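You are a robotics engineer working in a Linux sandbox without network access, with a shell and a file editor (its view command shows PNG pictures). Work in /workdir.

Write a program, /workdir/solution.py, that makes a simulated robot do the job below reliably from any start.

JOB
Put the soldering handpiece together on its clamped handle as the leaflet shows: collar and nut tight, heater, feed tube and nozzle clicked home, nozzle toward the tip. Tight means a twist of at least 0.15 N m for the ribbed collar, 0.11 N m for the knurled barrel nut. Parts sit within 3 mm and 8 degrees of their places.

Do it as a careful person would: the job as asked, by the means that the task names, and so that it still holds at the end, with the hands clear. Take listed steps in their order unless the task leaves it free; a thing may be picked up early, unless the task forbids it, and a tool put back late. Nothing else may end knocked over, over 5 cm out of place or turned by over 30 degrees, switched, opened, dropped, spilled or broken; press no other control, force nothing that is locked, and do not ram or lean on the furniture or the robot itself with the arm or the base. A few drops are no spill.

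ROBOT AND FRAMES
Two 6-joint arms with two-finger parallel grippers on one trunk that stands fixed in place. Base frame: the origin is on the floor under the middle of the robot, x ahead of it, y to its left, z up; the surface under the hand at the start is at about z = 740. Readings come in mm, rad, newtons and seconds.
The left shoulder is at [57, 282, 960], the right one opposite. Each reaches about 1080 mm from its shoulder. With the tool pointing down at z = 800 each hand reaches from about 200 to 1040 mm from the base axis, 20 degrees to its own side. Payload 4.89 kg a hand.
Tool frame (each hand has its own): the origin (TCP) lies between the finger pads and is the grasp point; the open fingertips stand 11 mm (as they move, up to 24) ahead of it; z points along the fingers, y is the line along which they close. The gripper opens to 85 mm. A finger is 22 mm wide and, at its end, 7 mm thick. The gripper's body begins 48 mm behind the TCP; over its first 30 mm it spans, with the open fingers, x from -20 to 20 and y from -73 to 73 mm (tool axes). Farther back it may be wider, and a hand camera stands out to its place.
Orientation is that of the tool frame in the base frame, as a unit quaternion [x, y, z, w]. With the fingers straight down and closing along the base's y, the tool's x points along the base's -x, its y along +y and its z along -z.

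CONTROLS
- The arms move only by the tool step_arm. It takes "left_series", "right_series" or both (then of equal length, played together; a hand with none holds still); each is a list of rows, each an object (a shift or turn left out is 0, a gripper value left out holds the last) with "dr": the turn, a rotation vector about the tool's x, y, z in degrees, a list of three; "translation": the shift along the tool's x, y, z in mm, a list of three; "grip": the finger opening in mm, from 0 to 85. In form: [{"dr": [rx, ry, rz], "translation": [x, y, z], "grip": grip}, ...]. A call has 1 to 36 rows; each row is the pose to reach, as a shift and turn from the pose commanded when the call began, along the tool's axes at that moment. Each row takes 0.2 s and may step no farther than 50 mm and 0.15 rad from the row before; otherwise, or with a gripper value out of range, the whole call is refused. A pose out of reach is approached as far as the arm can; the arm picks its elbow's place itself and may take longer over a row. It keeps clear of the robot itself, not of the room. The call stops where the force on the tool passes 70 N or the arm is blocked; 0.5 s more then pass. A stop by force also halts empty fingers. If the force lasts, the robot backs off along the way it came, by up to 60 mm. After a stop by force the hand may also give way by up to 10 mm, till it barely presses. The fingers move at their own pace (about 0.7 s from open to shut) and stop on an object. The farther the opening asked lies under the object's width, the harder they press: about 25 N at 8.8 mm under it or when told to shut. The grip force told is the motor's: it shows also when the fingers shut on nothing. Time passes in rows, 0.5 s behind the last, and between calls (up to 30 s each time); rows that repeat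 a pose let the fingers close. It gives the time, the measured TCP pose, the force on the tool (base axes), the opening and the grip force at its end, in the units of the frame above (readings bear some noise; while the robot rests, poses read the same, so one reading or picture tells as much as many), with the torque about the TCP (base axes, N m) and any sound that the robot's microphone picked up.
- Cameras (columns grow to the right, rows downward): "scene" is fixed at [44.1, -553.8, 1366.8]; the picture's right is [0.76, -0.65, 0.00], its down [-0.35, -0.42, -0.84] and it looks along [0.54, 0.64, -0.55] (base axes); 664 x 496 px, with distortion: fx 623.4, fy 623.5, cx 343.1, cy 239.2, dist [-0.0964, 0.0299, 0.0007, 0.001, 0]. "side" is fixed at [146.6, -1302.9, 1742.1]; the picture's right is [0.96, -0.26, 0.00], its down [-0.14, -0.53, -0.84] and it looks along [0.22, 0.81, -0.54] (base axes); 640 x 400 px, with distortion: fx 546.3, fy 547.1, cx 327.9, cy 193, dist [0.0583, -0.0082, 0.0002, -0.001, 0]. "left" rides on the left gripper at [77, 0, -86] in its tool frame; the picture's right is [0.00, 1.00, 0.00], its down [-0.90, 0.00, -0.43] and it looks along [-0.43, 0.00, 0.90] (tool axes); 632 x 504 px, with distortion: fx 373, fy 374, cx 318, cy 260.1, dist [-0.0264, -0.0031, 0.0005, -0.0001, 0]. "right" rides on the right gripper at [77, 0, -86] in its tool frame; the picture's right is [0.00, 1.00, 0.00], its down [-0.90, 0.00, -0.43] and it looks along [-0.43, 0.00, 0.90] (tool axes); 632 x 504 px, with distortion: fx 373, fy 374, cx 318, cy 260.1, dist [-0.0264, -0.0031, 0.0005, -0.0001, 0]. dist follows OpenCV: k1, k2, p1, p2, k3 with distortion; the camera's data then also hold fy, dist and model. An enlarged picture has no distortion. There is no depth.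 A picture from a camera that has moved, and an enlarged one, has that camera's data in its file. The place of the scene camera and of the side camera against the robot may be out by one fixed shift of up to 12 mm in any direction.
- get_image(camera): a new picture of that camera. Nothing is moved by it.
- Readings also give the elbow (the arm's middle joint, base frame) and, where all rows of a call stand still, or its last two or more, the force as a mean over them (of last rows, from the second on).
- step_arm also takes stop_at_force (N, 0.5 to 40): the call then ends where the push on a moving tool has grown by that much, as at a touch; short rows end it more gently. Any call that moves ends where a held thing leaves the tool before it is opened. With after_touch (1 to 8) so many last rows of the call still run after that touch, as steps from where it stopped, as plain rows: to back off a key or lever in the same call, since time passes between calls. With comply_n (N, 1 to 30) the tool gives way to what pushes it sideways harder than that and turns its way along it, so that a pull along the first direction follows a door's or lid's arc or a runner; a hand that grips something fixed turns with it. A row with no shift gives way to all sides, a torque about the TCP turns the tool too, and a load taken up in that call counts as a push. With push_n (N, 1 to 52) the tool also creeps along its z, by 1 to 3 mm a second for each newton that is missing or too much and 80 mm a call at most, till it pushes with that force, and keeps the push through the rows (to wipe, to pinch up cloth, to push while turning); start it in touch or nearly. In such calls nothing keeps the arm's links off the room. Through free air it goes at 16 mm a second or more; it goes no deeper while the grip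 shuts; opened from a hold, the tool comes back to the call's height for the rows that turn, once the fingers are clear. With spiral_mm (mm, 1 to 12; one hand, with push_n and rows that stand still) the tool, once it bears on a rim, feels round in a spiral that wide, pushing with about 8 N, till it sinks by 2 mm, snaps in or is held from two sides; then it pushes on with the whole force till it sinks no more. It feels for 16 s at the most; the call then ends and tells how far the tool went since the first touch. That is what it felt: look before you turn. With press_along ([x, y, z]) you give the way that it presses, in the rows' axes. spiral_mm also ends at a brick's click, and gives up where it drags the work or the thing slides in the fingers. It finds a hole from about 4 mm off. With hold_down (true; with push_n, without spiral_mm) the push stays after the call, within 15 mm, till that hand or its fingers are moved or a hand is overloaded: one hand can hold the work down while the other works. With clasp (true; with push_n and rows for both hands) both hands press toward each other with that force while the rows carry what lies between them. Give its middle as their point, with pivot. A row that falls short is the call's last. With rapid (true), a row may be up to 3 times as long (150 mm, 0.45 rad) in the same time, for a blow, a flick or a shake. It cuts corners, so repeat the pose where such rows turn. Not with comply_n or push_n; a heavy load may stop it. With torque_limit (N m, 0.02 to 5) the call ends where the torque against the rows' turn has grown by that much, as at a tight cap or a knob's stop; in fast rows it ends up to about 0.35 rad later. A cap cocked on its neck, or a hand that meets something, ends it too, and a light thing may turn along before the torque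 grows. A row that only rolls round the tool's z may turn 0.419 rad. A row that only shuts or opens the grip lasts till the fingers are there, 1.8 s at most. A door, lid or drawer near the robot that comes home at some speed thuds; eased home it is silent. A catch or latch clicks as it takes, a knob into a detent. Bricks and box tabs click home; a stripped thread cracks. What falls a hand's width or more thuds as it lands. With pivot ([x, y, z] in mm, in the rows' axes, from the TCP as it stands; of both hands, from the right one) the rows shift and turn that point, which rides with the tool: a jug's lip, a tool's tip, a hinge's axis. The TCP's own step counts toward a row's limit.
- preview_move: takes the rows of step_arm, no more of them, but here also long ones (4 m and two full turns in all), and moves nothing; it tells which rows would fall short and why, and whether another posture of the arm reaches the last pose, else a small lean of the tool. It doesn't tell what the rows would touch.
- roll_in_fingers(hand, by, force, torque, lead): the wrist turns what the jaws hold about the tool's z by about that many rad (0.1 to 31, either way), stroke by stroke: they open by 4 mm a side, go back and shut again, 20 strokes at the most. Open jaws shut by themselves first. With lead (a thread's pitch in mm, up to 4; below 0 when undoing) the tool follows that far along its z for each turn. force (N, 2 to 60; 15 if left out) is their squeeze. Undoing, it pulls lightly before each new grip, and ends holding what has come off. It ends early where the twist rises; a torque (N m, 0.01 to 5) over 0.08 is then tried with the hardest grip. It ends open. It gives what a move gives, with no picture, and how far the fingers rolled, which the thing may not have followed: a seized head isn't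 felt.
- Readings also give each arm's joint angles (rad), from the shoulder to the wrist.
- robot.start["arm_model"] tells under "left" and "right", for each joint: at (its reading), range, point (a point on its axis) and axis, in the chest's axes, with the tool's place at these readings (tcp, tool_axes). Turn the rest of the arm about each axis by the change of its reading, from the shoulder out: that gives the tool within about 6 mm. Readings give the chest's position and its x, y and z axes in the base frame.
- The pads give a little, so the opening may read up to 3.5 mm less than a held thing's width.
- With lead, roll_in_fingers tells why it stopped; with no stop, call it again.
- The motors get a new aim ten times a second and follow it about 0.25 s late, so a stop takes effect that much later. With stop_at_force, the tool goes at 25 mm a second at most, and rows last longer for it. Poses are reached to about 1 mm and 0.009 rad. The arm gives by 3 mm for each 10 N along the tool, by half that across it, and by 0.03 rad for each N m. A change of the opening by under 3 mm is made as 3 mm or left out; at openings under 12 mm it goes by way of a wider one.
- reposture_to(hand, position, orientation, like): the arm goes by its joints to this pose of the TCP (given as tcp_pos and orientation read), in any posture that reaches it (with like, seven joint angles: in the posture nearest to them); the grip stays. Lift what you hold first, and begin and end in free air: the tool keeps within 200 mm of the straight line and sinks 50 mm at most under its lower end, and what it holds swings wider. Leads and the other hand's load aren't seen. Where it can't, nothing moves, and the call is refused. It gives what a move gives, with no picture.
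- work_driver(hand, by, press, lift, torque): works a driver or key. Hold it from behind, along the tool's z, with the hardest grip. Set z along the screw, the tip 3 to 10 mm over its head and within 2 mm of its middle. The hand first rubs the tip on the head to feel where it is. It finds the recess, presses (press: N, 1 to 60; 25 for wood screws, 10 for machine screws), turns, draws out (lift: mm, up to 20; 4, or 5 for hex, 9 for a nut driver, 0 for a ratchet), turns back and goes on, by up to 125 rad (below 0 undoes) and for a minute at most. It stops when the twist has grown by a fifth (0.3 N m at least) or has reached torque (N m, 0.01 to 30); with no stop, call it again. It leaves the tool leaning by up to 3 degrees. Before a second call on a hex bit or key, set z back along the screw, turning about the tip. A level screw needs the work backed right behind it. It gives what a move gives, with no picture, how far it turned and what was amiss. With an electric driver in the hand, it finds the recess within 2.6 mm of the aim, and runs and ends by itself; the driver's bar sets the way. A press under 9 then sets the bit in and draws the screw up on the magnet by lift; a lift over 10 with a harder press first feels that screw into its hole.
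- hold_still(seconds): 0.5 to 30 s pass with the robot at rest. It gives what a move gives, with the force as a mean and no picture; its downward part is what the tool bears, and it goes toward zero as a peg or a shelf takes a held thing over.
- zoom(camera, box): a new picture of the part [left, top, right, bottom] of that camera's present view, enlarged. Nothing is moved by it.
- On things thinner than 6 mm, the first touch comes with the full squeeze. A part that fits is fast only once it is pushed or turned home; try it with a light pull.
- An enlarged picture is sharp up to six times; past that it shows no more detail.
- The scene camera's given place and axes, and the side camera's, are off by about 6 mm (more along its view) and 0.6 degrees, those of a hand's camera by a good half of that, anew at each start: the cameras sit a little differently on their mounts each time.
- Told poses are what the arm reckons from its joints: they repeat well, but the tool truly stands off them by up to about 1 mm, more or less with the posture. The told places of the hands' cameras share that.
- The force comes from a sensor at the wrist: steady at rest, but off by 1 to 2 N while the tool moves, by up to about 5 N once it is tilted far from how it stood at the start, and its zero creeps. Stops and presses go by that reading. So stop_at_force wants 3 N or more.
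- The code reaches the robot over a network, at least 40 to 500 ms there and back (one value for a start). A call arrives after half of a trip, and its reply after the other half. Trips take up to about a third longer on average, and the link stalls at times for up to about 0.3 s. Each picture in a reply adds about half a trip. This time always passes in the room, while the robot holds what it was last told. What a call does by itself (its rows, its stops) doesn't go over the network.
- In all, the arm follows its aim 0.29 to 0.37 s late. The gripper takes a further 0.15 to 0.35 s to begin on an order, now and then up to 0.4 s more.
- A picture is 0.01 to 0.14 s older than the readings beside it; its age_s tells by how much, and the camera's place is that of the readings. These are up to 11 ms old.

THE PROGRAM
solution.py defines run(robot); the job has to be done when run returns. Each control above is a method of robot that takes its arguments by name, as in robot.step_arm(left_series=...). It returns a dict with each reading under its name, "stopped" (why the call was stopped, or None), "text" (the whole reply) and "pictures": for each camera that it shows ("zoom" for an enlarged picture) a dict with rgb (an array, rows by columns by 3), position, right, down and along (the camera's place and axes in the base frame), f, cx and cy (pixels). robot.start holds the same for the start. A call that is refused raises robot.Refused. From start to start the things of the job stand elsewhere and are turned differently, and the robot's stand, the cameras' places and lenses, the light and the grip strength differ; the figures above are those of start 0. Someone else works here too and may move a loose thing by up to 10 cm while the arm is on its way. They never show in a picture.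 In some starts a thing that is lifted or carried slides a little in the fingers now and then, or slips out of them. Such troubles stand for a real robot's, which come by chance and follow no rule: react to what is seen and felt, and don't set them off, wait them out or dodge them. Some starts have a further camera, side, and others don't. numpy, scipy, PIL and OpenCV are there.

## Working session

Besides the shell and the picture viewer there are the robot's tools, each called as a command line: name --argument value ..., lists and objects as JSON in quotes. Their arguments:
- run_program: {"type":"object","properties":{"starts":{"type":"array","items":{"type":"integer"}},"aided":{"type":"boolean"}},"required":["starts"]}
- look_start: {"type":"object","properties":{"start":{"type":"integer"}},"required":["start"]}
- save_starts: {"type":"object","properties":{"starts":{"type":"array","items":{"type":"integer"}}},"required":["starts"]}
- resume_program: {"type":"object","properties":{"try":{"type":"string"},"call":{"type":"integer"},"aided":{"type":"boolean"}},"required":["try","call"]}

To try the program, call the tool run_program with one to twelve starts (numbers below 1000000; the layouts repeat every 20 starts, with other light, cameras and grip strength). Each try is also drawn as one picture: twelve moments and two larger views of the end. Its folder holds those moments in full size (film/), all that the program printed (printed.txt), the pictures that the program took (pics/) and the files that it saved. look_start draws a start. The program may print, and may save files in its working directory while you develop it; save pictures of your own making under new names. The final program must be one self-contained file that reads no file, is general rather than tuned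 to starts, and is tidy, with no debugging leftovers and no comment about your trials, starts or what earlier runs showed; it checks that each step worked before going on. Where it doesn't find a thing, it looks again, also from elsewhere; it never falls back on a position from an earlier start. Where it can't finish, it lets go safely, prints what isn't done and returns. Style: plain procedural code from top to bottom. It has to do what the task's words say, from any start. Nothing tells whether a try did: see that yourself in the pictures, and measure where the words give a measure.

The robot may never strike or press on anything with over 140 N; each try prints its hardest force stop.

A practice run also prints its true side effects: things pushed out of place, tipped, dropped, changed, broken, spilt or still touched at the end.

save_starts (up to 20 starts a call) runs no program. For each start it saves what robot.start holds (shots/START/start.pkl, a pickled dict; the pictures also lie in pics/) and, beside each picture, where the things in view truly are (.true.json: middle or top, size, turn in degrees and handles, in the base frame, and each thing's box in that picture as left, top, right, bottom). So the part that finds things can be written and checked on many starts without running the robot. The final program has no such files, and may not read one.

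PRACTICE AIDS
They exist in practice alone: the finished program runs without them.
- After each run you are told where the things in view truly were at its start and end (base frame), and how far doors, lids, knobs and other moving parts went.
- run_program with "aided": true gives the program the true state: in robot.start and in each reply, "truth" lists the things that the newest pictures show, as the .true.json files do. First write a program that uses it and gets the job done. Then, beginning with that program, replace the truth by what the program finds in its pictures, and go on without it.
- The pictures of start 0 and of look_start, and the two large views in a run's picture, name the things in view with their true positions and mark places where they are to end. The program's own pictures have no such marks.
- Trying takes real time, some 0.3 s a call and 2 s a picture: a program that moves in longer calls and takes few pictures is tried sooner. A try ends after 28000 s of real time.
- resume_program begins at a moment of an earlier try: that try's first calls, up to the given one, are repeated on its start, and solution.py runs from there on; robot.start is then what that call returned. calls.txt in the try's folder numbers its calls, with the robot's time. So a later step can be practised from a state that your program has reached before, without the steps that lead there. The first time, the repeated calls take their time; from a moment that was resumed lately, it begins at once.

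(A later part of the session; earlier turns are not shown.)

```bash
cd /workdir && cat src/50_planning.py src/60_finding.py
```

```text
# ---------------------------------------------------------------- room to move, and grasps

MAP_CORNER, MAP_SIZE = np.array([200, -600]), np.array([900, 1200])
# Room kept round the gripper, extra opening of the fingers, and what it costs to make do with that.
CLEARANCES = ((10, 14, 0.0), (5, 11, 0.4), (3, 8, 1.2), (2, 5, 3.0))
LINK_ROOM = 62


def cells(points):
    return tuple(np.clip(np.round(points[..., k] - MAP_CORNER[k]).astype(int), 0, MAP_SIZE[k] - 1) for k in (0, 1))


@functools.cache
def skin(name):
    return surface(HANDLE + CLAMP if name == 'handle' else BODIES[name], 0.8)


def middle(name):
    return np.array([0, 0, skin(name)[:, 2].max() / 2])


def relief(without=None):
    """Height maps of the bench, one cell to a mm, with everything grown sideways by each margin."""
    top = job['ground'].copy()
    points = np.vstack([apply(T, skin(name)) for name, T in job['things'].items() if name != without] + job['bumps'])
    np.maximum.at(top, cells(points), points[:, 2])
    return {m: cv2.dilate(top, np.ones((2 * m + 1,) * 2, np.uint8)) for m in [c[0] for c in CLEARANCES] + [LINK_ROOM]}


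def clear(maps, frames, width, room=CLEARANCES[-1], every=23):
    """For each frame whether the gripper can be let straight down to it, going by so few of its points."""
    points = gripper_skin(finger_gap(width, room))[::every] @ frames[:, :3, :3].transpose(0, 2, 1) + frames[:, None, :3, 3]
    return np.all(points[..., 2] > maps[room[0]][cells(points)] + 1.2, axis=1)


def finger_gap(width, room):
    return int(np.clip(round(width + room[1]), 13, 85))


def clearance(maps, T, width):
    """The cost and the finger opening for letting the gripper straight down to T, or None."""
    for room in CLEARANCES if clear(maps, T[None], width, every=7) else ():
        if clear(maps, T[None], width, room, 7) and clear(maps, T[None], width, room, 1):
            return room[2], finger_gap(width, room)
    return None


def links(hand, T):
    """Balls (x, y, z, radius) along the hand and arm with the tool at T, and what that posture costs; or None."""
    arm, z = job['arm'][hand], T[:3, 2]
    ahead = math.radians(arm_heading(hand, T))
    out, across = np.array([math.cos(ahead), math.sin(ahead), 0]), np.array([-math.sin(ahead), math.cos(ahead), 0])
    if abs(z @ across) > 0.9:
        return None
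    pivot = ((0, 0, z @ out) - z[2] * out) / math.hypot(z @ out, z[2])
    wrist = apply(T, (0, 0, -arm['hand']))
    knuckle = wrist - arm['wrist'] * pivot
    end = knuckle - arm['offset'] * across
    span = np.linalg.norm(end - arm['base'])
    roll = abs(math.degrees(math.atan2(pivot @ T[:3, 1], -pivot @ T[:3, 0])))
    if roll > 160 or not 170 < span < arm['upper'] + arm['fore'] - 30 or (end - arm['base']) @ out < 60:
        return None
    rise = (math.asin((end - arm['base'])[2] / span)
            + math.acos((arm['upper'] ** 2 + span ** 2 - arm['fore'] ** 2) / (2 * arm['upper'] * span)))
    elbow = arm['base'] + arm['upper'] * (math.cos(rise) * out + (0, 0, math.sin(rise)))
    points = np.vstack([apply(T, [(0, 0, 0), (0, 0, -50), (0, 0, -105), (77, 0, -95), (0, 0, -180)]),
                        wrist, knuckle, np.linspace(knuckle, end, 3)[1:], np.linspace(end, elbow, 6)[1:]])
    radii = [35, 70, 70, 35, 50] + [58] * (len(points) - 5)
    return np.column_stack([points, radii]), (roll / 130) ** 2 + max(0, span - 600) / 150


def posture(maps, hand, T, beside=()):
    """What it costs the arm to hold its tool at T, clear of the bench and of the other hand's poses; or None."""
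    found = links(hand, T)
    if found is None:
        return None
    balls, cost = found
    arm = balls[4:]
    if np.any(arm[:, 2] - arm[:, 3] < maps[LINK_ROOM][cells(arm)] + 10) or arm[:, 1].max() > job['left_end'] - 95:
        return None
    if arm[:, 0].max() > job['things']['handle'][0, 3] + 260:
        return None
    for theirs, _ in filter(None, (links(other(hand), U) for U in beside)):
        if (np.linalg.norm(balls[:, None, :3] - theirs[:, :3], axis=2) - balls[:, 3:] - theirs[:, 3]).min() < 18:
            return None
    return cost if links(hand, at_height(T, max(T[2, 3], job['table'] + 330))) else None


@functools.cache
def grasps(stretch, width, pitch):
    """Ways to lay the pads on a hold with the tool pitched so against it: (cost, the tool's frame in the hold's)."""
    (low, high), tip, found = stretch, fingertip(width), []
    axis = np.outer(np.arange(low, high, 0.25), (0, 0, 1))
    pitched = stance((0, 0, (low + high) / 2), 0, pitch)
    for aside, depth in itertools.product((0, -3, 3, -6, 6, -8, 8, -9.5, 9.5), [*np.arange(-1, 4, 0.5), *np.arange(4, 20, 1.5)]):
        G = pitched @ shift(-aside, 0, depth - tip)
        q = apply(inv(G), axis)
        held = q[(np.abs(q[:, 0]) < 9.5) & (q[:, 2] < tip) & (q[:, 2] > tip - 30)]
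        if len(held) >= 16:
            lowest = apply(G, [(-11, 0, tip), (11, 0, tip)])[:, 2].min()
            found.append(((max(0, min(12, high - low) - len(held) / 4) / 4) ** 2 + (held[:, 0].mean() / 10) ** 2
                          + ((tip - held[:, 2].mean() - 8) / 12) ** 2 + max(0, min(6, low + 3) - lowest) / 5, G))
    return sorted(found, key=lambda grasp: grasp[0])


def pinches(name, G, width):
    """Whether the gripper, shut to that width, would touch the part anywhere but at its hold."""
    p, slack = apply(inv(G), skin(name)[::5]), np.array([1.5, -0.4, 1.5])
    return any(np.all((p > s['span'][0] - slack) & (p < s['span'][1] + slack), axis=1).any() for s in gripper(width))


def slant(T):
    return 180 - lean(T)


def in_shadow(hand, goal, T):
    """Whether the handpiece stands between a part beside it and the camera of the tool at T."""
    axis, eye = ((U - goal)[:2, 3] for U in (job['things']['handle'], camera(hand, T)))
    return 10 < np.linalg.norm(axis) < 40 and abs(wrap(heading(eye) - heading(axis))) < 13


def approaches(name, at, hold):
    """The ways to come at a hold from above, the cheapest first.

    Each is (cost, the part's frame, the turned hold's frame in that, the tool's rough frame in it, the pitch)."""
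    keyed, level, found = PARTS[name].get('keyed'), heading(at[2]) if abs(at[2, 2]) < 0.98 else 0.0, []
    if not keyed:
        at, level = at @ turn('z', level), 0.0
    for spin, pitch in itertools.product((0, 180) if hold['flat'] else np.arange(0, 360, 15) + level,
                                         [*range(-180, 180, 10), -25, -15, 15, 25]):
        start, turned = (at, hold['at'] @ turn('z', spin)) if keyed or hold['flat'] else (at @ turn('z', spin), hold['at'])
        rough = turned @ stance((0, 0, np.mean(hold['stretch'])), 0, pitch) @ shift(z=-18)
        if abs((start @ rough)[2, 1]) < 0.2 and slant(start @ rough) < 56 and grasps(hold['stretch'], hold['width'], pitch):
            found.append(((slant(start @ rough) / 35) ** 2 + (pitch / 70) ** 2, start, turned, rough, pitch))
    return sorted(found, key=lambda way: way[0])


def plan(name, at, goals, maps, hold):
    """The best way to carry a part by a hold from at to one of the goals, or None."""
    width, ends, best = hold['width'], {}, None
    for (cost, start, turned, rough, pitch), hand in itertools.product(approaches(name, at, hold), HANDS):
        beside = [parked(other(hand))]
        taking = posture(maps, hand, start @ rough, beside)
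        if taking is None or best and cost + taking > best['cost']:
            continue
        key = (hand, rough.tobytes())
        if key not in ends:
            costs = [(posture(maps, hand, g @ rough, beside), g) for g in goals if slant(g @ rough) < 76]
            ends[key] = sorted([(c + 1.5 * in_shadow(hand, g, g @ rough), g) for c, g in costs if c is not None],
                               key=lambda c: c[0])[:6]
        if not ends[key]:
            continue
        grips, frames = (np.array(column) for column in zip(*grasps(hold['stretch'], width, pitch)))
        frames = turned @ frames
        fits = clear(maps, start @ frames, width)
        fits[fits] = np.any([clear(maps, goal @ frames[fits], width) for _, goal in ends[key]], axis=0)
        for total, G in zip(cost + taking + grips[fits], frames[fits]):
            if best and total + ends[key][0][0] > best['cost'] - 0.25:
                break
            there = clearance(maps, start @ G, width)
            for setting, goal in ends[key] if there and not pinches(name, G, width) else ():
                here = clearance(maps, goal @ G, width)
                if here:
                    way = dict(cost=total + setting + there[0] + here[0] / 8, hand=hand, hold=hold, start=start, grasp=G,
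                               goal=goal, open_to_take=there[1], open_to_leave=here[1])
                    best = min(best or way, way, key=lambda w: w['cost'])
                    break
    return best


def seat(name):
    return job['things']['handle'] @ PARTS[name]['seat']


def over_seat(name, T):
    """How far a part at T stands over where it comes to rest before any screwing."""
    return T[2, 3] - seat(name)[2, 3] - PARTS[name].get('thread', 0)


def on_guide(name, T):
    return np.linalg.norm((T - seat(name))[:2, 3]) < 3 and over_seat(name, T) > -10


def plan_fitting(name, at, maps):
    """A way to take a part to its seat, or to a little over it where it slides home by itself; or None."""
    spins = [0] if PARTS[name].get('keyed') else range(0, 360, 15)
    for lift in (0,) if PARTS[name].get('keyed') or PARTS[name].get('clicks') else (0, 8, 16):
        goal = shift(z=PARTS[name].get('thread', 0) + lift) @ seat(name)
        way = plan(name, at, [goal @ turn('z', spin) for spin in spins], maps, PARTS[name]['holds'][0])
        if way:
            return way
    return None


def lying(name, tilt, spin=0):
    """A part's frame when it rests with that tilt on a top at height 0, its middle over the origin."""
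    T = turn('y', tilt) @ turn('z', spin) @ frame(-middle(name))
    return shift(z=-apply(T, skin(name))[:, 2].min()) @ T


def on_free_patch(name, T, maps):
    """A part's frame, turned as T, on a free patch of the mat in front of the handle."""
    room = cv2.distanceTransform((maps[2] < job['table'] + 1).astype(np.uint8), cv2.DIST_L2, 5)
    x, y = job['things']['handle'][:2, 3] - (150, 0) - MAP_CORNER
    away = np.hypot(np.arange(MAP_SIZE[0])[:, None] - x, np.arange(MAP_SIZE[1]) - y)
    spot = np.unravel_index((np.minimum(room, 75) - 0.12 * away).argmax(), MAP_SIZE) + MAP_CORNER
    T = frame(R=T[:3, :3]) @ frame(-middle(name))
    return shift(*spot, job['table'] - apply(T, skin(name))[:, 2].min()) @ T


def in_the_open(name, T, maps):
    return [on_free_patch(name, turn('z', yaw) @ T, maps) for yaw in range(0, 360, 45)]


def plan_shifting(name, at, goals, maps):
    """A way to carry a part to one of the goals on the mat, or to a little over it, by the first hold that will do; or None."""
    if not PARTS[name].get('keyed'):
        goals = goals + [goal @ turn('z', 180) for goal in goals]
    ways = (plan(name, at, [shift(z=lift) @ goal for goal in goals], maps, hold)
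            for lift in (0, 16, 32) for hold in PARTS[name]['holds'] if goals)
    return next(filter(None, ways), None)


def plan_staging(name, at, maps):
    """A way to put a part where it can be fitted from, or else where it is one new grip away from that; or None."""
    way, good = None, []
    if name == 'nozzle' and not on_guide(name, at):
        # It is gripped anew best on the feed tube, however it is turned there.
        goals = [seat(name) @ turn('z', spin) for spin in range(30, 360, 30)]
        way = plan(name, at, [goal for goal in goals if plan_fitting(name, goal, maps)], maps, PARTS[name]['holds'][0])
    if name == 'bracket' and at[2, 2] < -0.7:
        # Stood on its eye with a lean, it falls right side up.
        good = in_the_open(name, turn('y', 65), maps)
        way = plan_shifting(name, at, good, maps)
    # The rests that are most like the way the part lies come first.
    rests = sorted((lying(name, *rest) for rest in PARTS[name]['rests']),
                   key=lambda T: -(T[2, :3] @ at[2, :3] if PARTS[name].get('keyed') else -abs(lean(T) - lean(at))))
    for T in rests:
        if way is None:
            onward = [(plan_fitting(name, goal, maps), goal) for goal in in_the_open(name, T, maps)]
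            goals = [goal for _, goal in sorted([(then['cost'], goal) for then, goal in onward if then], key=lambda c: c[0])]
            way = plan_shifting(name, at, goals[:3], maps) or plan_shifting(name, at, goals[3:], maps)
            good += goals
    return way or plan_shifting(name, at, [T for T in in_the_open(name, rests[0], maps) if plan_shifting(name, T, good, maps)], maps)


# ---------------------------------------------------------------- finding things

def facing(hand, point):
    return heading(point - job['arm'][hand]['base'])


def viewpoint(hand, point, azimuth, elevation, distance, off_centre=0.0):
    """The tool's pose from which its camera sees a point from that way and distance."""
    T = stance((0, 0, 0), azimuth, 64.6 - elevation - off_centre)
    sight = apply(turn('z', azimuth) @ turn('y', elevation), (distance, 0, 0))
    return frame(point - sight - camera(hand, T)[:3, 3]) @ T


def in_view(view, without=()):
    """The fingers and the known things, as what may hide something in a view."""
    into = inv(view['eye'])
    return [(view['fingers'], into @ view['tool'])] + [
        (BODIES[name], into @ T) for name, T in job['things'].items()
        if name not in without and in_picture(view, pixels(view, apply(into @ T, skin(name)[::200])), -30).any()]


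def colours(rgb):
    """Per pixel how green it is against red and against blue, and how bright, all as logarithms."""
    level = np.log(rgb.astype(np.float32) + 4)
    return np.dstack([level[..., 1] - level[..., 0], 1.5 * (level[..., 1] - level[..., 2]), level.mean(2)])


def lay_flat(view):
    """The view laid on the map at the table's height, which cells it shows, and the mat's colour in it."""
    into = inv(view['eye'])
    free = np.ones(view['rgb'].shape[:2], np.uint8)
    for solid in view['fingers']:
        corners = pixels(view, apply(into @ view['tool'], list(itertools.product(*solid['span'].T))))
        cv2.fillConvexPoly(free, cv2.convexHull(corners.astype(np.int32)), 0)
    x, y = (np.float32(np.outer(np.arange(MAP_SIZE[k]), into[:3, k])) for k in (0, 1))
    q = x[:, None] + y + np.float32(apply(into, (*MAP_CORNER, job['table'])))
    uv = pixels({key: np.float32(view[key]) for key in ('f', 'centre')}, q)
    seen = in_picture(view, uv, view['f'] / 90) & (sample(cv2.erode(free, disc(view['f'] / 90)), uv) > 0) & (q[..., 2] > 0)
    soft = cv2.GaussianBlur(view['rgb'], (0, 0), 0.8)
    near = colours(soft[:len(soft) // 2:8, ::8]).reshape(-1, 3)
    return sample(soft, uv), seen, np.median(near[near[:, 0] >= np.median(near[:, 0])], axis=0)


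def disc(radius):
    return cv2.getStructuringElement(cv2.MORPH_ELLIPSE, (2 * int(radius) + 1,) * 2)


def grown(mask, radius):
    """A mask grown by the radius, or shrunk where that is below 0."""
    if radius < 0:
        return ~grown(~mask, -radius)
    return cv2.distanceTransform(np.uint8(~mask), cv2.DIST_L2, 5) <= radius


def patches(mask, least):
    """The connected patches of a mask that have at least that many cells."""
    count, labels, stats, _ = cv2.connectedComponentsWithStats(np.uint8(mask))
    return [labels == k for k in range(1, count) if stats[k, cv2.CC_STAT_AREA] >= least]


def lookouts(centre, ahead, aside, inward, pitch):
    """Puts both hands high over the bench, ahead of a place and to either side of it, turned inward by so much."""
    for hand, side in zip(HANDS, (1, -1)):
        p = (centre[0] + ahead, centre[1] + side * aside, job['table'] + 340)
        travel(hand, stance(p, -side * inward, pitch), grip=85)


def find_handle():
    """Seeks the blue clamp with the handle on it; gives the handle's frame roughly."""
    for centre in ((450, 30), (560, 0), (360, 0)):
        lookouts(centre, 0, 190, 0, 10)
        views, found = [look(hand) for hand in HANDS], []
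        for view in views:
            flat, seen, mat = lay_flat(view)
            tint = colours(flat) - mat
            blue = seen & (tint[..., 1] < -0.5) & (tint[..., 0] > -0.3)
            for patch in patches(grown(blue, 3), 3000):
                x, y = np.argwhere(patch).mean(0) + MAP_CORNER
                spots = np.array([(x + dx, y + dy, job['table']) for dx in range(-28, 29, 2) for dy in range(-28, 29, 2)])
                for yaw in range(-90, 90, 5):
                    scores = sweep(view, 'handle', turn('z', yaw), spots, 1)
                    found.append((scores.max(), frame(spots[scores.argmax()]) @ turn('z', yaw), view))
        score, H, view = max(found, key=lambda f: f[0], default=(0, None, None))
        if score > 0.35:
            sight = (view, HANDLE + CLAMP, lambda x: inv(view['eye']) @ resting(H, x), ())
            H = resting(H, fit([sight], np.zeros(3), (3, 3, 3), reaches=(3, 2)))
            print('handle', score, H[:3, 3], heading(H[:3, 0]))  #D
            return H
    raise Trouble('the clamped handle is not to be seen')


def calibrate(hand):
    """Looks at the handle from several sides to learn where it stands and how the camera truly sits."""
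    H = job['things']['handle']
    neck, ahead = apply(H, (0, 0, NECK_TOP - 10)), facing(hand, H[:3, 3])
    steepest = next((p for p in range(-25, 15, 5) if links(hand, stance(neck + (0, 0, 50), ahead, p))), 15)
    poses = [stance(neck + (0, 0, 50), ahead + yaw, pitch) for yaw, pitch in ((-85, 0), (0, steepest), (85, 0), (0, 0))]
    travel(hand, poses[0], grip=85)
    shots = []
    for T in poses + [viewpoint(hand, neck, ahead, 25, 190)]:
        move(hand, T)
        shots.append((look(hand, neck, 65), HANDLE, shift(z=120), [(0, 0, 125)]))
        if T is poses[1]:
            shots.append((look(hand, H[:3, 3], 160), CLAMP, shift(z=10), [(0, -45, 10), (0, 45, 10)]))
    marks, lugs = [], np.zeros(2)
    for view, body, centre, points in shots:
        at = inv(view['eye']) @ H @ centre
        sight = (view, body, lambda x: frame(x[:3]) @ at @ nudge([0, 0, 0, *x[3:]]) @ inv(centre),
                 in_view(view, ['handle'] if body is HANDLE else []))
        x = likeliest([sight], [(0, 0, depth, 0, 0, 0) for depth in range(-15, 16, 3)], 18)
        x, (score,) = locate([sight], x, (3, 3, 3, 0.3, 0.3, 0.3 if body is HANDLE else 3), 18)
        show_sights('cal', [sight], x); print('cal', round(score, 2), x)  #D
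        T = sight[2](x)
        marks += [(view['told'], p, apply(T, p)) for p in points if score > 0.45]
        if body is HANDLE:
            lugs += [agreement(view, HANDLE[2:], T @ turn('z', yaw), [(HANDLE[:1], T)]) for yaw in (0, 180)]
    if len(marks) < 6:
        raise Trouble('the handle is not seen clearly')

    def placed(x):
        return H @ nudge([*x[6:9], 0, 0, x[9]])

    def misses(x):
        seen = [(apply(inv(told @ nudge(x[:6])) @ placed(x), p), q) for told, p, q in marks]
        return np.concatenate([x / (3, 3, 5, 0.4, 0.4, 0.4, 10, 10, 3, 3)]
                              + [[*(p[:2] - q[:2] * p[2] / q[2]) / 0.3, (p[2] - q[2]) / 2] for p, q in seen])

    x = least_squares(misses, np.zeros(10), loss='soft_l1', f_scale=2).x
    print('calibrated', hand, x, placed(x)[:3, 3], heading(placed(x)[:3, 0]), np.abs(misses(x)[10:]).max(), lugs)  #D
    job['trim'][hand] = nudge(x[:6])
    return placed(x) @ turn('z', 180 * lugs.argmax())


def look_round(point, size):
    """Enlarged views of a point from three sides, taken by the hand that gets round it best."""
    maps, tours = relief(), {hand: [] for hand in HANDS}
    for hand in HANDS:
        park(hand)
    for hand, azimuth in itertools.product(HANDS, range(-110, 111, 10)):
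        poses = [viewpoint(hand, point, facing(hand, point) + azimuth, 55, distance) for distance in (330, 425)]
        tours[hand] += [T for T in poses if posture(maps, hand, T, [job['aim'][other(hand)]]) is not None
                        and (clearance(maps, T, 71) or [1])[0] == 0][:1]
    hand, views = max(HANDS, key=lambda h: len(tours[h])), []
    for k in (0, len(tours[hand]) // 2, -1) if tours[hand] else ():
        travel(hand, tours[hand][k], grip=85, within=40)
        views.append(look(hand, point, size))
    park(hand)
    return views
```

```bash
cd /workdir && cat src/65_survey.py src/90_main.py
```

```text
# ---------------------------------------------------------------- the survey of the bench

def footprint(name, T, above=-1e3):
    mask, points = np.zeros(MAP_SIZE, bool), apply(T, skin(name))
    mask[cells(points[points[:, 2] > job['table'] + above])] = True
    return mask


def taken():
    """The cells on which loose parts are known to be."""
    return np.any([np.zeros(MAP_SIZE, bool)] + [footprint(name, T) for name, T in job['things'].items() if name in job['loose']], axis=0)


def in_most(views, masks):
    """The cells that are marked in the masks of most of the views that show them."""
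    shown = np.sum([view['seen'] for view in views], axis=0)
    marked = np.sum([view['seen'] & mask for view, mask in zip(views, masks)], axis=0)
    return marked >= np.maximum(1, np.minimum(shown, 0.5 * shown + 0.9))


def map_bench(views):
    """Notes how high the bench stands under the loose things; gives the cells where a small thing shows."""
    (bare, pale), odd = np.zeros((2, *MAP_SIZE), bool), []
    for view in views:
        tint = colours(view['flat']) - view['mat']
        green = np.hypot(tint[..., 0], tint[..., 1]) < 0.2
        stands_out = np.linalg.norm(colours(view['flat']) - colours(cv2.medianBlur(view['flat'], 45)), axis=2) > 0.16
        bare |= view['seen'] & green
        pale |= view['seen'] & ~green & (tint[..., 2] > 0.1) & (tint[..., 1] < 0.2)
        odd.append(grown(grown(view['seen'] & stands_out, 10), -6))
    bare = grown(max(patches(grown(bare, -1), 1), key=np.count_nonzero), 1)
    shown = np.any([view['seen'] for view in views], axis=0)
    clamp = grown(footprint('handle', job['things']['handle']), 1)
    ground, wide = np.where(clamp, PLATE, 0).astype(np.float32), np.zeros(MAP_SIZE, bool)
    for patch in patches(grown(~bare & ~grown(clamp, 4), -15), 1):
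        patch = grown(patch, 15)
        if patch.sum() > 40000 or not shown[patch].all():
            wide |= grown(patch, 8) & ~bare
        elif patch.sum() > 2500:
            corners = cv2.boxPoints(cv2.minAreaRect(cv2.findNonZero(np.uint8(patch))))
            cv2.fillConvexPoly(ground, corners.round().astype(np.int32), PLATE)
    # Wide things count as 40 mm high; from a wide pale one, as a leaflet, a steep slope rises away from the robot.
    ground[wide], sheets = 40, np.zeros(MAP_SIZE, np.uint8)
    for patch in patches(grown(wide & pale, 2), 3000):
        if grown(patch, -22).any():
            cv2.fillConvexPoly(sheets, cv2.convexHull(cv2.findNonZero(np.uint8(patch))), 1)
    slope = np.minimum(2.0 * np.cumsum(np.maximum.accumulate(sheets, axis=0), axis=0), 270)
    job['ground'] = job['table'] + np.where(slope > 0, slope + 5, ground).astype(np.float32)
    job['left_end'] = MAP_CORNER[1] + np.flatnonzero(bare.sum(0) > 40)[-1]
    jaws = grown(footprint('handle', job['things']['handle'], 12), 3)
    return in_most(views, odd) & ~grown(wide, 9) & ~jaws


def altered(views):
    """The cells that look different from how they did in the first survey."""
    masks = []
    for view, (flat, seen) in zip(views, job['before']):
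        now, before, both = colours(view['flat']), colours(flat), view['seen'] & seen
        now -= np.median((now - before)[both], axis=0)
        excess = np.maximum(now - cv2.dilate(before, disc(1)), cv2.erode(before, disc(1)) - now).max(2)
        masks.append(grown(cv2.blur(np.float32(both & (excess > 0.1)), (3, 3)) > 0.4, 7))
    return in_most(views[:len(masks)], masks) & (job['ground'] < job['table'] + 20)


def brassy(view, name, T):
    """Whether the yellowest of a part's place in a view is as far from grey as brass is."""
    uv = pixels(view, apply(inv(view['eye']) @ T, skin(name)[::7]))
    tint = colours(sample(view['rgb'], uv[None]))[0]
    return np.percentile(tint[:, 1] / 1.5 - tint[:, 0], 85) > 0.4


def settle(views, name, T):
    """Fits a loose part's frame in several views, each of which may be a little out.

    Gives its agreement in the best two, the frame, and how many of its edges lie right on edges in the pictures."""
    centre = frame(apply(T, middle(name)))

    def posed(x):
        return centre @ nudge(x[:6]) @ inv(centre) @ T

    sights = [(view, BODIES[name], lambda x, k=k, view=view: shift(*x[6 + 2 * k:8 + 2 * k]) @ inv(view['eye']) @ posed(x),
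               in_view(view, [name])) for k, view in enumerate(views)]
    upright = abs(T[2, 2]) > 0.999
    spread = [2, 2] + ([1, 0.01, 0.01] if upright else [3, 4, 4]) + [6] + [1.2] * 2 * len(views)
    x, scores = locate(sights, np.zeros(len(spread)), spread, 4)
    score = np.sort(scores)[-2:].mean()
    if 'brass' in PARTS[name]:
        score -= 0.3 * (PARTS[name]['brass'] != (np.mean([brassy(view, name, posed(x)) for view in views]) >= 0.5))
    gaps = apply(posed(x), skin(name))[:, 2].min() - job['table'] - np.array([0, PLATE])
    gap = gaps[np.abs(gaps).argmin()]
    print('      ', name, centre[:3, 3], 'tilt %.0f' % lean(T), '%.2f' % score, x[:6])  #D
    return score, shift(z=-gap * (gap < 3.5)) @ posed(x), sum(hits(view, body, place(x), hiders) for view, body, place, hiders in sights)


def guesses(views, name, rests, spots):
    """The few frames at which a part's outline lies best on the edges in two of the views."""
    places = np.argwhere(spots[::2, ::2]) * 2
    tiles = np.unique(places // 70, axis=0, return_inverse=True)[1].ravel()
    found = []
    for tile in (places[tiles == k] for k in set(tiles)):
        points = np.column_stack([tile + MAP_CORNER, job['ground'][tuple(tile.T)]])
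        mine = [view for view in views if view['seen'][tuple(tile.T)].any()]
        for tilt, spin in rests:
            for yaw in [0] if tilt % 180 == 0 and not PARTS[name].get('keyed') else range(0, 360, 15):
                T = turn('z', yaw) @ lying(name, tilt, spin)
                scores = np.sort([np.zeros(len(tile))] + [sweep(view, name, T, points, 3) * view['seen'][tuple(tile.T)]
                                                          for view in mine], axis=0)[-2:].sum(0)
                found.append((scores.max(), frame(points[scores.argmax()]) @ T))
    best = []
    for score, T in sorted(found, key=lambda f: -f[0]):
        if len(best) < 3 + len(rests) and sum(np.linalg.norm(apply(T - U, middle(name))) < 12 for U in best) < min(2, len(rests)):
            best.append(T)
    return best


def check(views, name, T):
    """Fits a guess at a loose part in all views that show it; gives its agreement and its frame."""
    centre = frame(apply(T, middle(name)))
    views = [excerpt(view, centre[:3, 3], middle(name)[2] + 40) for view in views if view['seen'][cells(centre[None, :3, 3])][0]]
    if len(views) < 2:
        return 0.0, T
    best = settle(views, name, T)[:2]
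    for yaw in (7, -7) if PARTS[name].get('keyed') or abs(T[2, 2]) < 0.98 else ():
        if 0.42 < best[0] < 0.72:
            best = max(best, settle(views, name, centre @ turn('z', yaw) @ inv(centre) @ T)[:2], key=lambda f: f[0])
    return best


def admit(found, least):
    """Gives parts the places that bear them out well enough; the clearest matches choose first."""
    for score, T, name in sorted(found, key=lambda f: -f[0]):
        if score > least and name not in job['things'] and (footprint(name, T) & taken()).sum() < 12:
            job['things'][name] = T
            print('found', name, '%.2f' % score, apply(T, middle(name)), 'tilt %.0f' % lean(T))  #D


def recognise(views, names, spots):
    """Checks that parts are where they were, and seeks the others at the spots, resting as they usually do."""
    admit([(*check(views, name, job['things'].pop(name)), name) for name in names if name in job['things']], 0.62)
    admit([(*check(views, name, T), name) for name in names if name not in job['things']
           for T in guesses(views, name, PARTS[name]['rests'][:1], spots & ~grown(taken(), 5))], 0.68)


def lies(name):
    return PARTS[name]['rests'] + PARTS[name].get('leans', [])


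def attitudes(name):
    """Turns in which a fallen part may rest, flat or leaning on something."""
    yaws = range(0, 360, 6)
    for tilt, spin in lies(name):
        if tilt % 180:
            yield from (turn('z', yaw) @ turn('y', tilt + more) @ turn('z', spin) for yaw in yaws for more in (-11, 0, 11))
        else:
            yield from (turn('z', yaw) @ turn('y', tilt) for yaw in (yaws if PARTS[name].get('keyed') else [0]))


def search(views, name, point):
    """The few frames near a point, however turned, at which a part's outline lies best on the edges of all views."""
    def tried(R, near, reach, shrink):
        T = frame((*near[:2], 0), R[:3, :3]) @ frame(-middle(name))
        T = shift(z=job['table'] - apply(T, marks)[:, 2].min()) @ T
        ticks = np.linspace(-reach, reach, 31)
        shifts = np.stack(np.meshgrid(ticks, ticks, (0, PLATE)), -1).reshape(31, -1, 3)
        scores = sum(slider(view, rough_edges(name, at), at, reach + PLATE, shrink, 1.6)(shifts @ view['eye'][:3, :3])
                     for view, at in ((view, inv(view['eye']) @ T) for view in views))
        return scores.max(), frame(shifts.reshape(-1, 3)[scores.argmax()]) @ T

    marks, best = skin(name)[::9], []
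    for _, T in sorted((tried(R, point, 19, 4) for R in attitudes(name)), key=lambda t: -t[0]):
        if len(best) < 6 and all(np.abs(apply(T - U, marks)).max() > 7 for U in best):
            best.append(T)
    for k, step in itertools.product(range(len(best)), (8, 8, 4, 4, 2)):
        ticks = (0, -step, step)
        turns = [nudge((0, 0, 0, *a)) for a in itertools.product(ticks, ticks, ticks if PARTS[name].get('keyed') else [0])]
        best[k] = max((tried(best[k] @ R, apply(best[k], middle(name)), 5, 3) for R in turns), key=lambda t: t[0])[1]
    return best


def scrutinise(name, point):
    """Looks round a point for a part, and notes how it lies where that is clear."""
    views = look_round(point, max(80, 2 * middle(name)[2] + 45))
    if views:
        best = max((settle(views, name, T) for T in search(views, name, point)), key=lambda f: f[0])
        score, T, _ = max(best, settle(views, name, best[1] @ frame(2 * middle(name)) @ turn('x', 180)), key=lambda f: f[2])
        for view in views: show('round', view, [(BODIES[name], inv(view['eye']) @ T, ())])  #D
        admit([(score, T, name)], 0.52)


def pursue(views, name, spots, tried):
    """Has a close look at the likeliest of the spots that have not been tried, till the part is found."""
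    found = [check(views, name, T) for T in guesses(views, name, lies(name), spots & ~grown(taken(), 3))]
    for score, T in sorted(found, key=lambda f: -f[0]):
        point = apply(T, middle(name))
        if name not in job['things'] and score > 0.2 and all(np.linalg.norm((point - p)[:2]) > 14 for p in tried):
            tried.append(point)
            scrutinise(name, point)


def overviews():
    """Yields a growing list of sharp views of the whole bench, first from four lookouts, then from further ones."""
    views = []
    for hand in HANDS:
        park(hand)
    for lookout in ((-190, 150, 0, 0), (60, 200, 90, 0), (-20, 150, 0, -5), (-260, 260, 0, -12)):
        lookouts(job['things']['handle'][:2, 3], *lookout)
        for hand in HANDS:
            views.append(panorama(hand))
            views[-1].update(zip(('flat', 'seen', 'mat'), lay_flat(views[-1])))
        if len(views) >= 4:
            yield views


def survey():
    """Maps the bench and finds the parts on it."""
    tried = {name: [] for name in PARTS}
    for views in overviews():
        spots = map_bench(views)
        recognise(views, PARTS, spots)
        for name in (name for name in PARTS if name not in job['things']):
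            pursue(views, name, spots, tried[name])
        job['before'] = [(view['flat'], view['seen']) for view in views]
        job['haunts'] = {name: grown(footprint(name, job['things'][name]), 4) if name in job['things'] else spots for name in PARTS}
        if all(name in job['things'] for name in PARTS):
            return


def retrace(name):
    """Seeks a part that has gone astray where the bench has changed, and where the part was at first."""
    tried = []
    for views in overviews():
        changed = altered(views)
        recognise(views, [n for n in job['loose'] if n != name], changed)
        pursue(views, name, changed | job['haunts'][name], tried)
        if name in job['things']:
            return
    raise Trouble(f'the {name} is not to be seen')


# ---------------------------------------------------------------- the job

def inspect(name, hand):
    """Looks from the side for a part at its seat, then higher up its guide, and notes its place or forgets it."""
    expected = shift(z=PARTS[name].get('thread', 0) / 2) @ seat(name) @ turn('z', job['spin'])
    job['things'].pop(name, None)
    for rank, lift in ((0, 0), (2, 0), (2, 15), (2, 30)):
        if lift == 0:
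            watch(hand, apply(expected, middle(name)), {name: expected}, [job['aim'][other(hand)]], relief(), rank)
        score, T = examine(name, hand, shift(z=lift) @ expected)
        if score > 0.5 and on_guide(name, T):
            job['things'][name] = T
            return


def askew(name, T):
    """How far a part at T is turned from the way that it has to point."""
    return rotvec(inv(seat(name)) @ T)[2] if PARTS[name].get('keyed') else 0.0


def sits(name):
    """Whether a part was last seen at its place, and has clicked where it has to."""
    T = job['things'].get(name)
    return (T is not None and on_guide(name, T) and over_seat(name, T) < 2.4 and abs(askew(name, T)) < 5.5
            and (name in job['clicked'] or not PARTS[name].get('clicks')))


def fit_held(goal, maps):
    """Brings the held part down its guide to the goal, trying again with other views of it."""
    for rank in (0, 2, 4):
        try:
            thread_on(goal, maps, rank)
            return lower(goal)
        except Trouble as trouble:
            if not job['held'] or rank == 4:
                raise
            print(f'Setback: {trouble}.')
            rise_clear(job['held'][1])
            park(other(job['held'][1]))


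def carry(name):
    """Takes a part to its seat, or first to a place from which it can be taken there."""
    at, maps = job['things'][name], relief(name)
    way = plan_fitting(name, at, maps) or plan_staging(name, at, maps)
    job['bumps'] = []
    if not way:
        del job['things'][name]
        raise Trouble(f'there is no room to take the {name}')
    hand, goal = way['hand'], way['goal']
    print('way', name, 'fit' if on_guide(name, goal) else 'stage', way['hand'], '%.1f' % way['cost'], 'slant %.0f %.0f' % (slant(way['start'] @ way['grasp']), slant(way['goal'] @ way['grasp'])), inv(way['grasp'])[:3, 3], way['open_to_take'], way['open_to_leave'], 'over %.0f spin %.0f' % (over_seat(name, goal), askew(name, goal)))  #D
    take(name, way, maps)
    if not on_guide(name, at):
        move(hand, shift(z=20) @ job['aim'][hand], pace=7)
    elif feel(hand, (0, 0, 80), 8 if abs(askew(name, at)) < 5.5 else 25, pace=2):
        # It withstands the pull, so it is fast already.
        feel(hand, (0, 0, -6), 10, pace=1)
        job['clicked'].add(name)
        release(way['open_to_take'])
        return inspect(name, other(hand))
    if not on_guide(name, goal):
        return set_down(goal, way['open_to_leave'])
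    job['clicked'].discard(name)
    job['spin'] = askew(name, goal)
    fit_held(goal, maps)
    if PARTS[name].get('clicks'):
        click_home()
    release(way['open_to_leave'])
    inspect(name, other(hand))


def tighten(name):
    """Screws a part down from above till the twist rises to half as much again as is asked; tells whether it is tight."""
    H, width = job['things']['handle'], PARTS[name]['holds'][0]['width']
    highest = max(apply(T, skin(n))[:, 2].max() for n, T in job['things'].items() if n not in job['loose'])
    height = max(seat(name)[2, 3] + 8 + fingertip(width), highest + 2.8 + PALM)
    poses = {hand: stance((*H[:2, 3], height), facing(hand, H[:3, 3])) for hand in HANDS}
    hand = min(HANDS, key=lambda h: links(h, poses[h])[1])
    park(other(hand))
    travel(hand, shift(z=60) @ poses[hand], grip=width + 12)
    if feel(hand, (0, 0, -60), 5, pace=4) and tool(hand)[2, 3] > height + 2:
        del job['things'][name]
        raise Trouble(f'the fingers do not get round the {name}')
    tight = False
    for _ in range(5):
        reply = act('roll_in_fingers', hand=hand, by=12.5, torque=1.5 * PARTS[name]['twist'], lead=0.2)
        resume_aim(hand)
        move(hand, poses[hand])
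        tight = 'torque' in (reply['stopped'] or '') and reply['fingers rolled'] < 0.3
        if tight:
            break
    rise_clear(hand)
    inspect(name, other(hand))
    return tight and name in job['things'] and abs((job['things'][name] - seat(name))[2, 3]) < 2.2


def free_hands():
    """After a setback: lays down on the mat what is still held, and takes both hands out of the way."""
    for _ in range(3):
        try:
            if job['held']:
                name, hand, _ = job['held']
                rise_clear(hand)
                park(other(hand))
                set_down(on_free_patch(name, job['origin'], relief()), min(85, job['width'] + 14))
            for hand in HANDS:
                rise_clear(hand)
                park(hand)
            return
        except Trouble as trouble:
            print(f'Setback: {trouble}.')


def install(name):
    """Gets one part to its place and makes it fast, going over it again after a setback."""
    idle = 0
    for _ in range(10):
        job['origin'] = None
        try:
            if name not in job['things']:
                inspect(name, 'right')
            if name not in job['things']:
                retrace(name)
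            if not sits(name):
                carry(name)
            snap('carried_' + name)  #D
            if sits(name) and ('twist' not in PARTS[name] or tighten(name)):
                job['things'][name] = seat(name)
                job['loose'].remove(name)
                snap('done_' + name)  #D
                return
        except Trouble as trouble:
            print(f'Setback: {trouble}.')
            free_hands()
            snap('setback_' + name)  #D
        idle = idle + 1 if job['origin'] is None else 0
        if idle == 4:
            break
    raise Trouble(f'the {name} could not be fitted')


def get_bearings():
    """Finds the handle, trues both hand cameras on it, and finds the parts."""
    for hand in HANDS:
        park(hand)
    job['things']['handle'], found = find_handle(), []
    for hand in HANDS:
        park(other(hand))
        job['things']['handle'] = calibrate(hand)
        found.append(job['things']['handle'][:3, 3].copy())
    job['things']['handle'][:3, 3] = np.mean(found, axis=0)
    job['table'] = job['things']['handle'][2, 3]
    survey()


def run(robot):
    take_stock(robot)
    start_log()  #D
    try:
        get_bearings()
        snap('surveyed')  #D
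        for name in PARTS:
            install(name)
    except Trouble as trouble:
        print(f'Giving up: {trouble}.')
    free_hands()
    print('Not done: ' + ', '.join(job['loose']) + '.' if job['loose'] else 'The handpiece is assembled.')
```

```bash
cd /workdir && cat src/70_handling.py
```

```text
# ---------------------------------------------------------------- taking and setting down

def resting(T, x):
    """A frame moved over the table and turned about the vertical."""
    return frame(T[:3, 3] + (x[0], x[1], 0)) @ turn('z', x[2]) @ frame(R=T[:3, :3])


def confirm(name, hand):
    """Looks at a loose part from close by and notes where it is, or forgets it where it has gone."""
    at = job['things'][name]
    view = look(hand, apply(at, middle(name)), max(60, 2.6 * middle(name)[2]))
    sight = (view, BODIES[name], lambda x: inv(view['eye']) @ resting(at, x), in_view(view, [name]))
    turned = PARTS[name].get('keyed') or abs(at[2, 2]) < 0.98
    x = likeliest([sight], [(0, 0, yaw) for yaw in (range(-21, 22, 2) if turned else [0])], 12)
    x, (score,) = locate([sight], x, (6, 6, 2 if turned else 0.01), 12)
    show_sights('pick', [sight], x); print('confirm', name, '%.2f' % score, x)  #D
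    if score < 0.5:
        del job['things'][name]
        raise Trouble(f'the {name} is no longer where it was')
    job['things'][name] = resting(at, x)


def take(name, way, maps):
    """Shuts the fingers on a part, and notes its frame in the tool's."""
    hand, grasp, hold, width = way['hand'], way['grasp'], way['hold'], way['hold']['width']
    park(other(hand))
    at = job['things'][name] = way['start']
    ready = grasp @ shift(z=-STANDOFF)
    top = job['table'] + 225 if on_guide(name, at) else apply(at, skin(name))[:, 2].max()
    rise = max(0, top + 12 - apply(at @ ready, gripper_skin(13))[:, 2].min())
    travel(hand, shift(z=rise) @ at @ ready, grip=way['open_to_take'])
    if not on_guide(name, at):
        confirm(name, hand)
        at = job['things'][name]
    room = clearance(maps, at @ grasp, width)
    if not room:
        raise Trouble(f'the {name} lies a little elsewhere than planned')
    move(hand, shift(z=rise + 3) @ at @ ready, grip=room[1])
    if not feel(hand, (0, 0, -rise - 3), 5, pace=4):
        feel(hand, STANDOFF * job['aim'][hand][:3, 2], 5, pace=4)
    if tool(hand)[2, 3] > (at @ grasp)[2, 3] + 2.5:
        job['bumps'] += [apply(tool(hand), (0, side * (opening(hand) / 2 + 6), fingertip(opening(hand)))) for side in (-1, 1)]
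        del job['things'][name]
        raise Trouble(f'the fingers met something beside the {name}')
    held = inv(tool(hand)) @ job['things'].pop(name)
    if not width - 3.6 < set_fingers(hand, 0) < width + 2:
        set_fingers(hand, room[1] + 3)
        raise Trouble(f'the fingers missed the {name}')
    # The pads centre the part between them and square it up.
    centre, axis = apply(held @ hold['at'], (0, 0, np.mean(hold['stretch']))), (held @ hold['at'])[:3, 2]
    squared = Rotation.from_rotvec(np.cross(axis, axis * (1, 0, 1))).as_matrix()
    job.update(held=(name, hand, frame(centre * (1, 0, 1), squared) @ frame(-centre) @ held), width=width, origin=at)


def release(width):
    """Opens the fingers that hold a part and takes them clear."""
    hand, job['held'] = job['held'][1], None
    set_fingers(hand, width)
    move(hand, job['aim'][hand] @ shift(z=-STANDOFF), pace=7)
    rise_clear(hand)


def rise_clear(hand):
    """Lifts a hand straight up, slowly at first, till it is over everything."""
    move(hand, shift(z=20) @ job['aim'][hand], pace=7)
    move(hand, at_height(job['aim'][hand], max(job['aim'][hand][2, 3], job['table'] + 275)))


def set_down(goal, width):
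    """Carries the held part to a place on or over the mat and lets go; forgets its place unless it rests as before."""
    name, hand, held = job['held']
    grounded = apply(goal, skin(name))[:, 2].min() < job['table'] + 1
    travel(hand, shift(z=22) @ goal @ inv(held), below=30)
    if not feel(hand, (0, 0, -18), 3, pace=3):
        feel(hand, (0, 0, -9 if grounded else -4), 3, pace=1)
    if grounded and abs(lean(goal) - lean(job['origin'])) < 30:
        job['things'][name] = goal
    release(width)


# ---------------------------------------------------------------- bringing a part onto the handle

def watch(hand, point, subjects, workers, maps, rank=0):
    """Brings a hand's camera to where it sees the subjects near a point well, clear of the other hand's poses."""
    ahead, theirs = facing(hand, point), heading(point - camera(other(hand), workers[0])[:3, 3])
    about = dict({n: job['things'][n] for n in job['things'] if n not in job['loose']}, **subjects)
    choices = []
    for azimuth, distance in itertools.product(ahead + np.arange(-70, 71, 10), (270, 350)):
        T = viewpoint(hand, point, azimuth, 12, distance)
        cost = posture(maps, hand, T, workers)
        if cost is None or not clearance(maps, T, 71):
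            continue
        into = inv(camera(hand, T))
        for name, U in subjects.items():
            hiders = [(BODIES[n], into @ V) for n, V in about.items() if n != name]
            hiders.append((shroud(opening(other(hand))), into @ workers[0]))
            counts = [(np.linalg.norm(apply(U, outline(BODIES[name], into @ U, h, 1.5)[:, :3]) - point, axis=1) < 22).sum()
                      for h in (hiders, ())]
            cost += 3 * (1 - counts[0] / max(counts[1], 1)) ** 2
        # How a keyed part is turned shows best along the way it points.
        name, U = next(iter(subjects.items()))
        cost += 2.5 * PARTS[name].get('keyed', 0) * math.sin(math.radians(azimuth - heading(U[:3, 0]))) ** 4
        apart = abs(wrap(2 * (azimuth - theirs))) / 2
        choices.append((cost + ((apart - 60) / 35) ** 2 + ((azimuth - ahead) / 55) ** 2 + (distance - 270) / 40, T))
    if not choices:
        raise Trouble('there is no room to look from the side')
    T = sorted(choices, key=lambda c: c[0])[rank % len(choices)][1]
    print('watch', hand, 'ahead %.0f theirs %.0f azimuth %.0f' % (ahead, theirs, heading(camera(hand, T)[:3, 2])), np.sort([c[0] for c in choices])[:5], len(choices))  #D
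    if np.linalg.norm((T - job['aim'][hand])[:3, 3]) > 40:
        travel(hand, T @ shift(z=-60), grip=85, within=50)
    move(hand, T, within=20)


def seek_in_fingers(sights, x, part):
    """Searches how the held part has slid, spun and swivelled between the pads; gives its frame."""
    name, hand, _ = job['held']
    axes, ticks = tool(hand)[:3, :3], np.arange(-10, 10.1, 0.5)
    shifts = np.stack(np.meshgrid(ticks, ticks[16:-16], ticks), -1).reshape(9, -1, 3) @ axes.T

    def tried(guess, cost):
        scores = [slider(view, contour(body, place(x), hiders), place(x), 12)(shifts @ view['eye'][:3, :3])
                  for view, body, place, hiders in sights(guess)[::2]]
        total = np.maximum(scores, 0.35).sum(0) - 0.025 * np.linalg.norm(shifts, axis=2) - cost
        return total.max(), frame(shifts.reshape(-1, 3)[total.argmax()]) @ guess

    spins = range(-24, 25, 2) if PARTS[name].get('keyed') else [0]
    for last in (False, True):
        part = max((tried(part @ turn('z', a), 0.003 * abs(a)) for a in spins), key=lambda t: t[0])[1]
        if not last:
            pads = frame(apply(part, (0, 0, np.mean(PARTS[name]['holds'][0]['stretch']))), axes)
            part = max((tried(pads @ turn('y', a) @ inv(pads) @ part, 0.06 * (a != 0) + 0.004 * abs(a))
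                        for a in range(-30, 31, 2)), key=lambda t: t[0])[1]
    return part


def gauge(onto, mouth, first):
    """Measures the held part and the mouth that takes it with both cameras; gives their frames.

    It builds on what was measured last, and searches afresh at first and where the pictures don't bear that out."""
    name, hand, held = job['held']
    guide = job['things'][onto] @ frame(mouth)
    spot = (guide + tool(hand) @ held)[:3, 3] / 2 + (0, 0, 3)
    views = [look(h, spot, 75 if first else 56) for h in (hand, other(hand))]
    own, around = views[0], [(in_view(view), in_view(view, [onto])) for view in views]
    pickle.dump((onto, mouth, first, job['held'], job['things'], job['read'][hand + '_gripper_width']), open('g%03d.pkl' % own['n'], 'wb'))  #D

    def sights(part):
        """In x: the part's and the mouth's motions, and how far the side camera is out."""
        found = []
        for share, (view, (everything, others)) in enumerate(zip(views, around)):
            into = inv(view['eye'])
            fingers = [(own['fingers'], into @ own['tool'])] * share
            found += [(view, BODIES[name], lambda x, into=into, share=share:
                       into @ frame(share * x[12:]) @ part @ nudge(x[:6]), fingers + everything),
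                      (view, BODIES[onto], lambda x, into=into, share=share:
                       into @ frame(share * x[12:]) @ guide @ nudge(x[6:12]) @ inv(frame(mouth)),
                       fingers + [(BODIES[name], into @ part)] + others)]
        return found

    spin = [1 if PARTS.get(n, {}).get('keyed') else 0.01 for n in (name, onto)]
    part = own['tool'] @ held
    for wide in (False, True)[first:]:
        start = prior = np.zeros(15) if wide or job['gauged'] is None else job['gauged']
        slack, room = 0.4 if prior.any() else 1.5, 0.3 if wide else 0.1
        spread = (room, room, room, 0.3, 0.3, spin[0], slack, slack, 0.6, 0.4, 0.4, spin[1], slack, slack, slack)
        if not prior.any():
            start, _ = locate(sights(part)[1::2], prior, spread, 5)
        if wide:
            part = seek_in_fingers(sights, start, part)
        x = fit(sights(part), start, spread, prior=prior, reaches=(6, 4, 2.5, 2)[wide:])
        scores = [agreement(view, body, place(x), hiders) for view, body, place, hiders in sights(part)]
        D = inv(own['tool']) @ part @ nudge(x[:6]); print('gauge', name, 'wide' if wide else '', np.array(scores), 'slid', (D - held)[:3, 3], rotvec(D @ inv(held)), x[6:9], x[12:])  #D
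        if scores[0] > 0.5 and scores[2] > 0.35 and max(scores[1], scores[3]) > 0.55:
            break
    show_sights('gauge', sights(part), x)  #D
    if scores[0] < 0.42 or max(scores[1], scores[3]) < 0.45:
        raise Trouble(f'the {name} and its place are not seen clearly')
    job.update(held=(name, hand, inv(own['tool']) @ part @ nudge(x[:6])), gauged=np.r_[np.zeros(6), x[6:]])
    return part @ nudge(x[:6]), guide @ nudge(x[6:12])


def align(goal, onto, mouth, within, first):
    """Brings the held part in line 4 mm over a mouth; gives the mouth's height."""
    name, hand, _ = job['held']
    tries = 0
    for k in range(8):
        part, guide = gauge(onto, mouth, first and k == 0)
        wanted = frame(guide[:3, 3] + (0, 0, 4), goal[:3, :3])
        if not PARTS[name].get('keyed'):
            wanted = wanted @ turn('z', rotvec(inv(wanted) @ part)[2])
        off, tilts = (part - wanted)[:3, 3], rotvec(inv(wanted) @ part)
        print('align', name, 'off', off, 'tilts', tilts)  #D
        aside = math.hypot(*off[:2])
        if aside < within + 0.04 * k and abs(off[2]) < 2.5 and np.all(np.abs(tilts) < np.array([0.7, 0.7, 1.5]) + 0.05 * k):
            break
        tries = 1 if aside > 1.4 or abs(off[2]) > 2.5 or np.abs(tilts).max() > 2 else tries + 1
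        error = inv(part) @ wanted
        aim = part @ nudge(np.r_[error[:3, 3], rotvec(error)] / tries) @ inv(part) @ job['aim'][hand]
        move(hand, shift(1.5, 1.5, 2) @ aim, aim, pace=12)
    return guide[2, 3]


def height_of_held():
    _, hand, held = job['held']
    return (tool(hand) @ held)[2, 3]


def thread_on(goal, maps, rank):
    """Brings the held part over the handle and down through each mouth on its way."""
    name, hand, held = job['held']
    for k, (onto, mouth, within) in enumerate(PARTS[name]['mouths']):
        spot = apply(job['things'][onto], mouth)
        over = frame(spot + (0, 0, 4), goal[:3, :3])
        if k == 0:
            travel(hand, shift(z=14) @ over @ inv(held), below=45)
        elif feel(hand, (0, 0, over[2, 3] - height_of_held()), 4, pace=4):
            raise Trouble(f'the {name} caught on its way down')
        poses = [T @ inv(job['held'][2]) for T in (over, shift(z=14) @ over, goal)]
        watch(other(hand), spot, {name: over, onto: job['things'][onto]}, poses, maps, rank)
        job['gauged'] = None
        for force in (7, 9, 11, None):
            if force is None:
                raise Trouble(f'the {name} does not enter')
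            rim = align(goal, onto, mouth, within, first=k == 0 and force == 7)
            hover = job['aim'][hand]
            touched = feel(hand, (0, 0, rim - 12 - height_of_held()), force, pace=1)
            print('enter', name, touched, 'depth %.1f' % (rim - height_of_held()))  #D
            if not touched or height_of_held() < goal[2, 3] + SNAP_REACH:
                break
            move(hand, hover, pace=5)


def lower(goal):
    """Lets the held part down its guide to the goal, turning it ever farther to and fro where it catches."""
    name, hand, held = job['held']
    beyond, start = 4 if over_seat(name, goal) < 4 else 0, job['aim'][hand]
    for twist in (0, 3, -3, 6, -6, 9, -9, 12, -12)[:9 if name == 'bracket' else 3]:
        if twist:
            move(hand, at_height(start @ held @ turn('z', twist) @ inv(held), job['aim'][hand][2, 3] + 2))
        if job['read'][hand + '_contact_force'][2] < 5 or twist:
            feel(hand, (0, 0, goal[2, 3] - height_of_held() - beyond), 6 if twist else 4, pace=2)
        print('sunk', name, '%.1f' % (height_of_held() - goal[2, 3]))  #D
        if height_of_held() - goal[2, 3] < (SNAP_REACH if PARTS[name].get('clicks') else 2.4):
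            return
    raise Trouble(f'the {name} caught on its way down')


def click_home():
    """Presses the held part down till its click has been heard, or till it withstands a light pull."""
    name, hand, held = job['held']
    for force in (18 if name in job['clicked'] else 25, 33):
        for _ in range(2):
            # The click itself draws the part on, which may end the first push early.
            if job['read'][hand + '_contact_force'][2] < 8:
                feel(hand, (0, 0, -max(0, over_seat(name, tool(hand) @ held)) - force / 2.7), force, pace=0.5)
        print('pressed', name, '%.1f' % over_seat(name, tool(hand) @ held), job['clicked'])  #D
        play(hand, [shift(z=0.3 * max(0, job['read'][hand + '_contact_force'][2])) @ job['aim'][hand]] * 2)
        if name not in job['clicked'] and over_seat(name, tool(hand) @ held) < 1 and feel(hand, (0, 0, 4), 3, pace=0.4):
            feel(hand, (0, 0, -8), 15, pace=0.5)
            job['clicked'].add(name)
        if name in job['clicked']:
            return


def examine(name, hand, expected):
    """Looks at a part on the handle; gives its agreement, and its frame there, measured against the handle."""
    H, keyed = job['things']['handle'], PARTS[name].get('keyed')
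    top = apply(expected, 2 * middle(name))
    view = look(hand, (top + apply(H, (0, 0, 100))) / 2, max(70, top[2] - H[2, 3] - 75))
    into, hiders = inv(view['eye']), in_view(view, [name, 'handle'])
    base = (view, HANDLE, lambda x: into @ frame(x) @ H, hiders + [(BODIES[name], into @ expected)])
    x, _ = locate([base], np.zeros(3), (1.5, 1.5, 1.5), 4)
    trued = into @ frame(x)
    sight = (view, BODIES[name], lambda y: trued @ expected @ nudge(y), in_view(dict(view, eye=inv(trued)), [name]))
    y = likeliest([sight], [(0, 0, 0, 0, 0, spin) for spin in (range(-12, 13, 3) if keyed else [0])], 8)
    y, (score,) = locate([sight], y, (0.4, 0.4, 6, 1, 1, 3 if keyed else 0.01), 8)
    show('exam', view, [(HANDLE, base[2](x), base[3]), (BODIES[name], sight[2](y), sight[3])]); print('examine', name, '%.2f' % score, x, y, 'over %.1f' % over_seat(name, expected @ nudge(y)))  #D
    return score, expected @ nudge(y)
```

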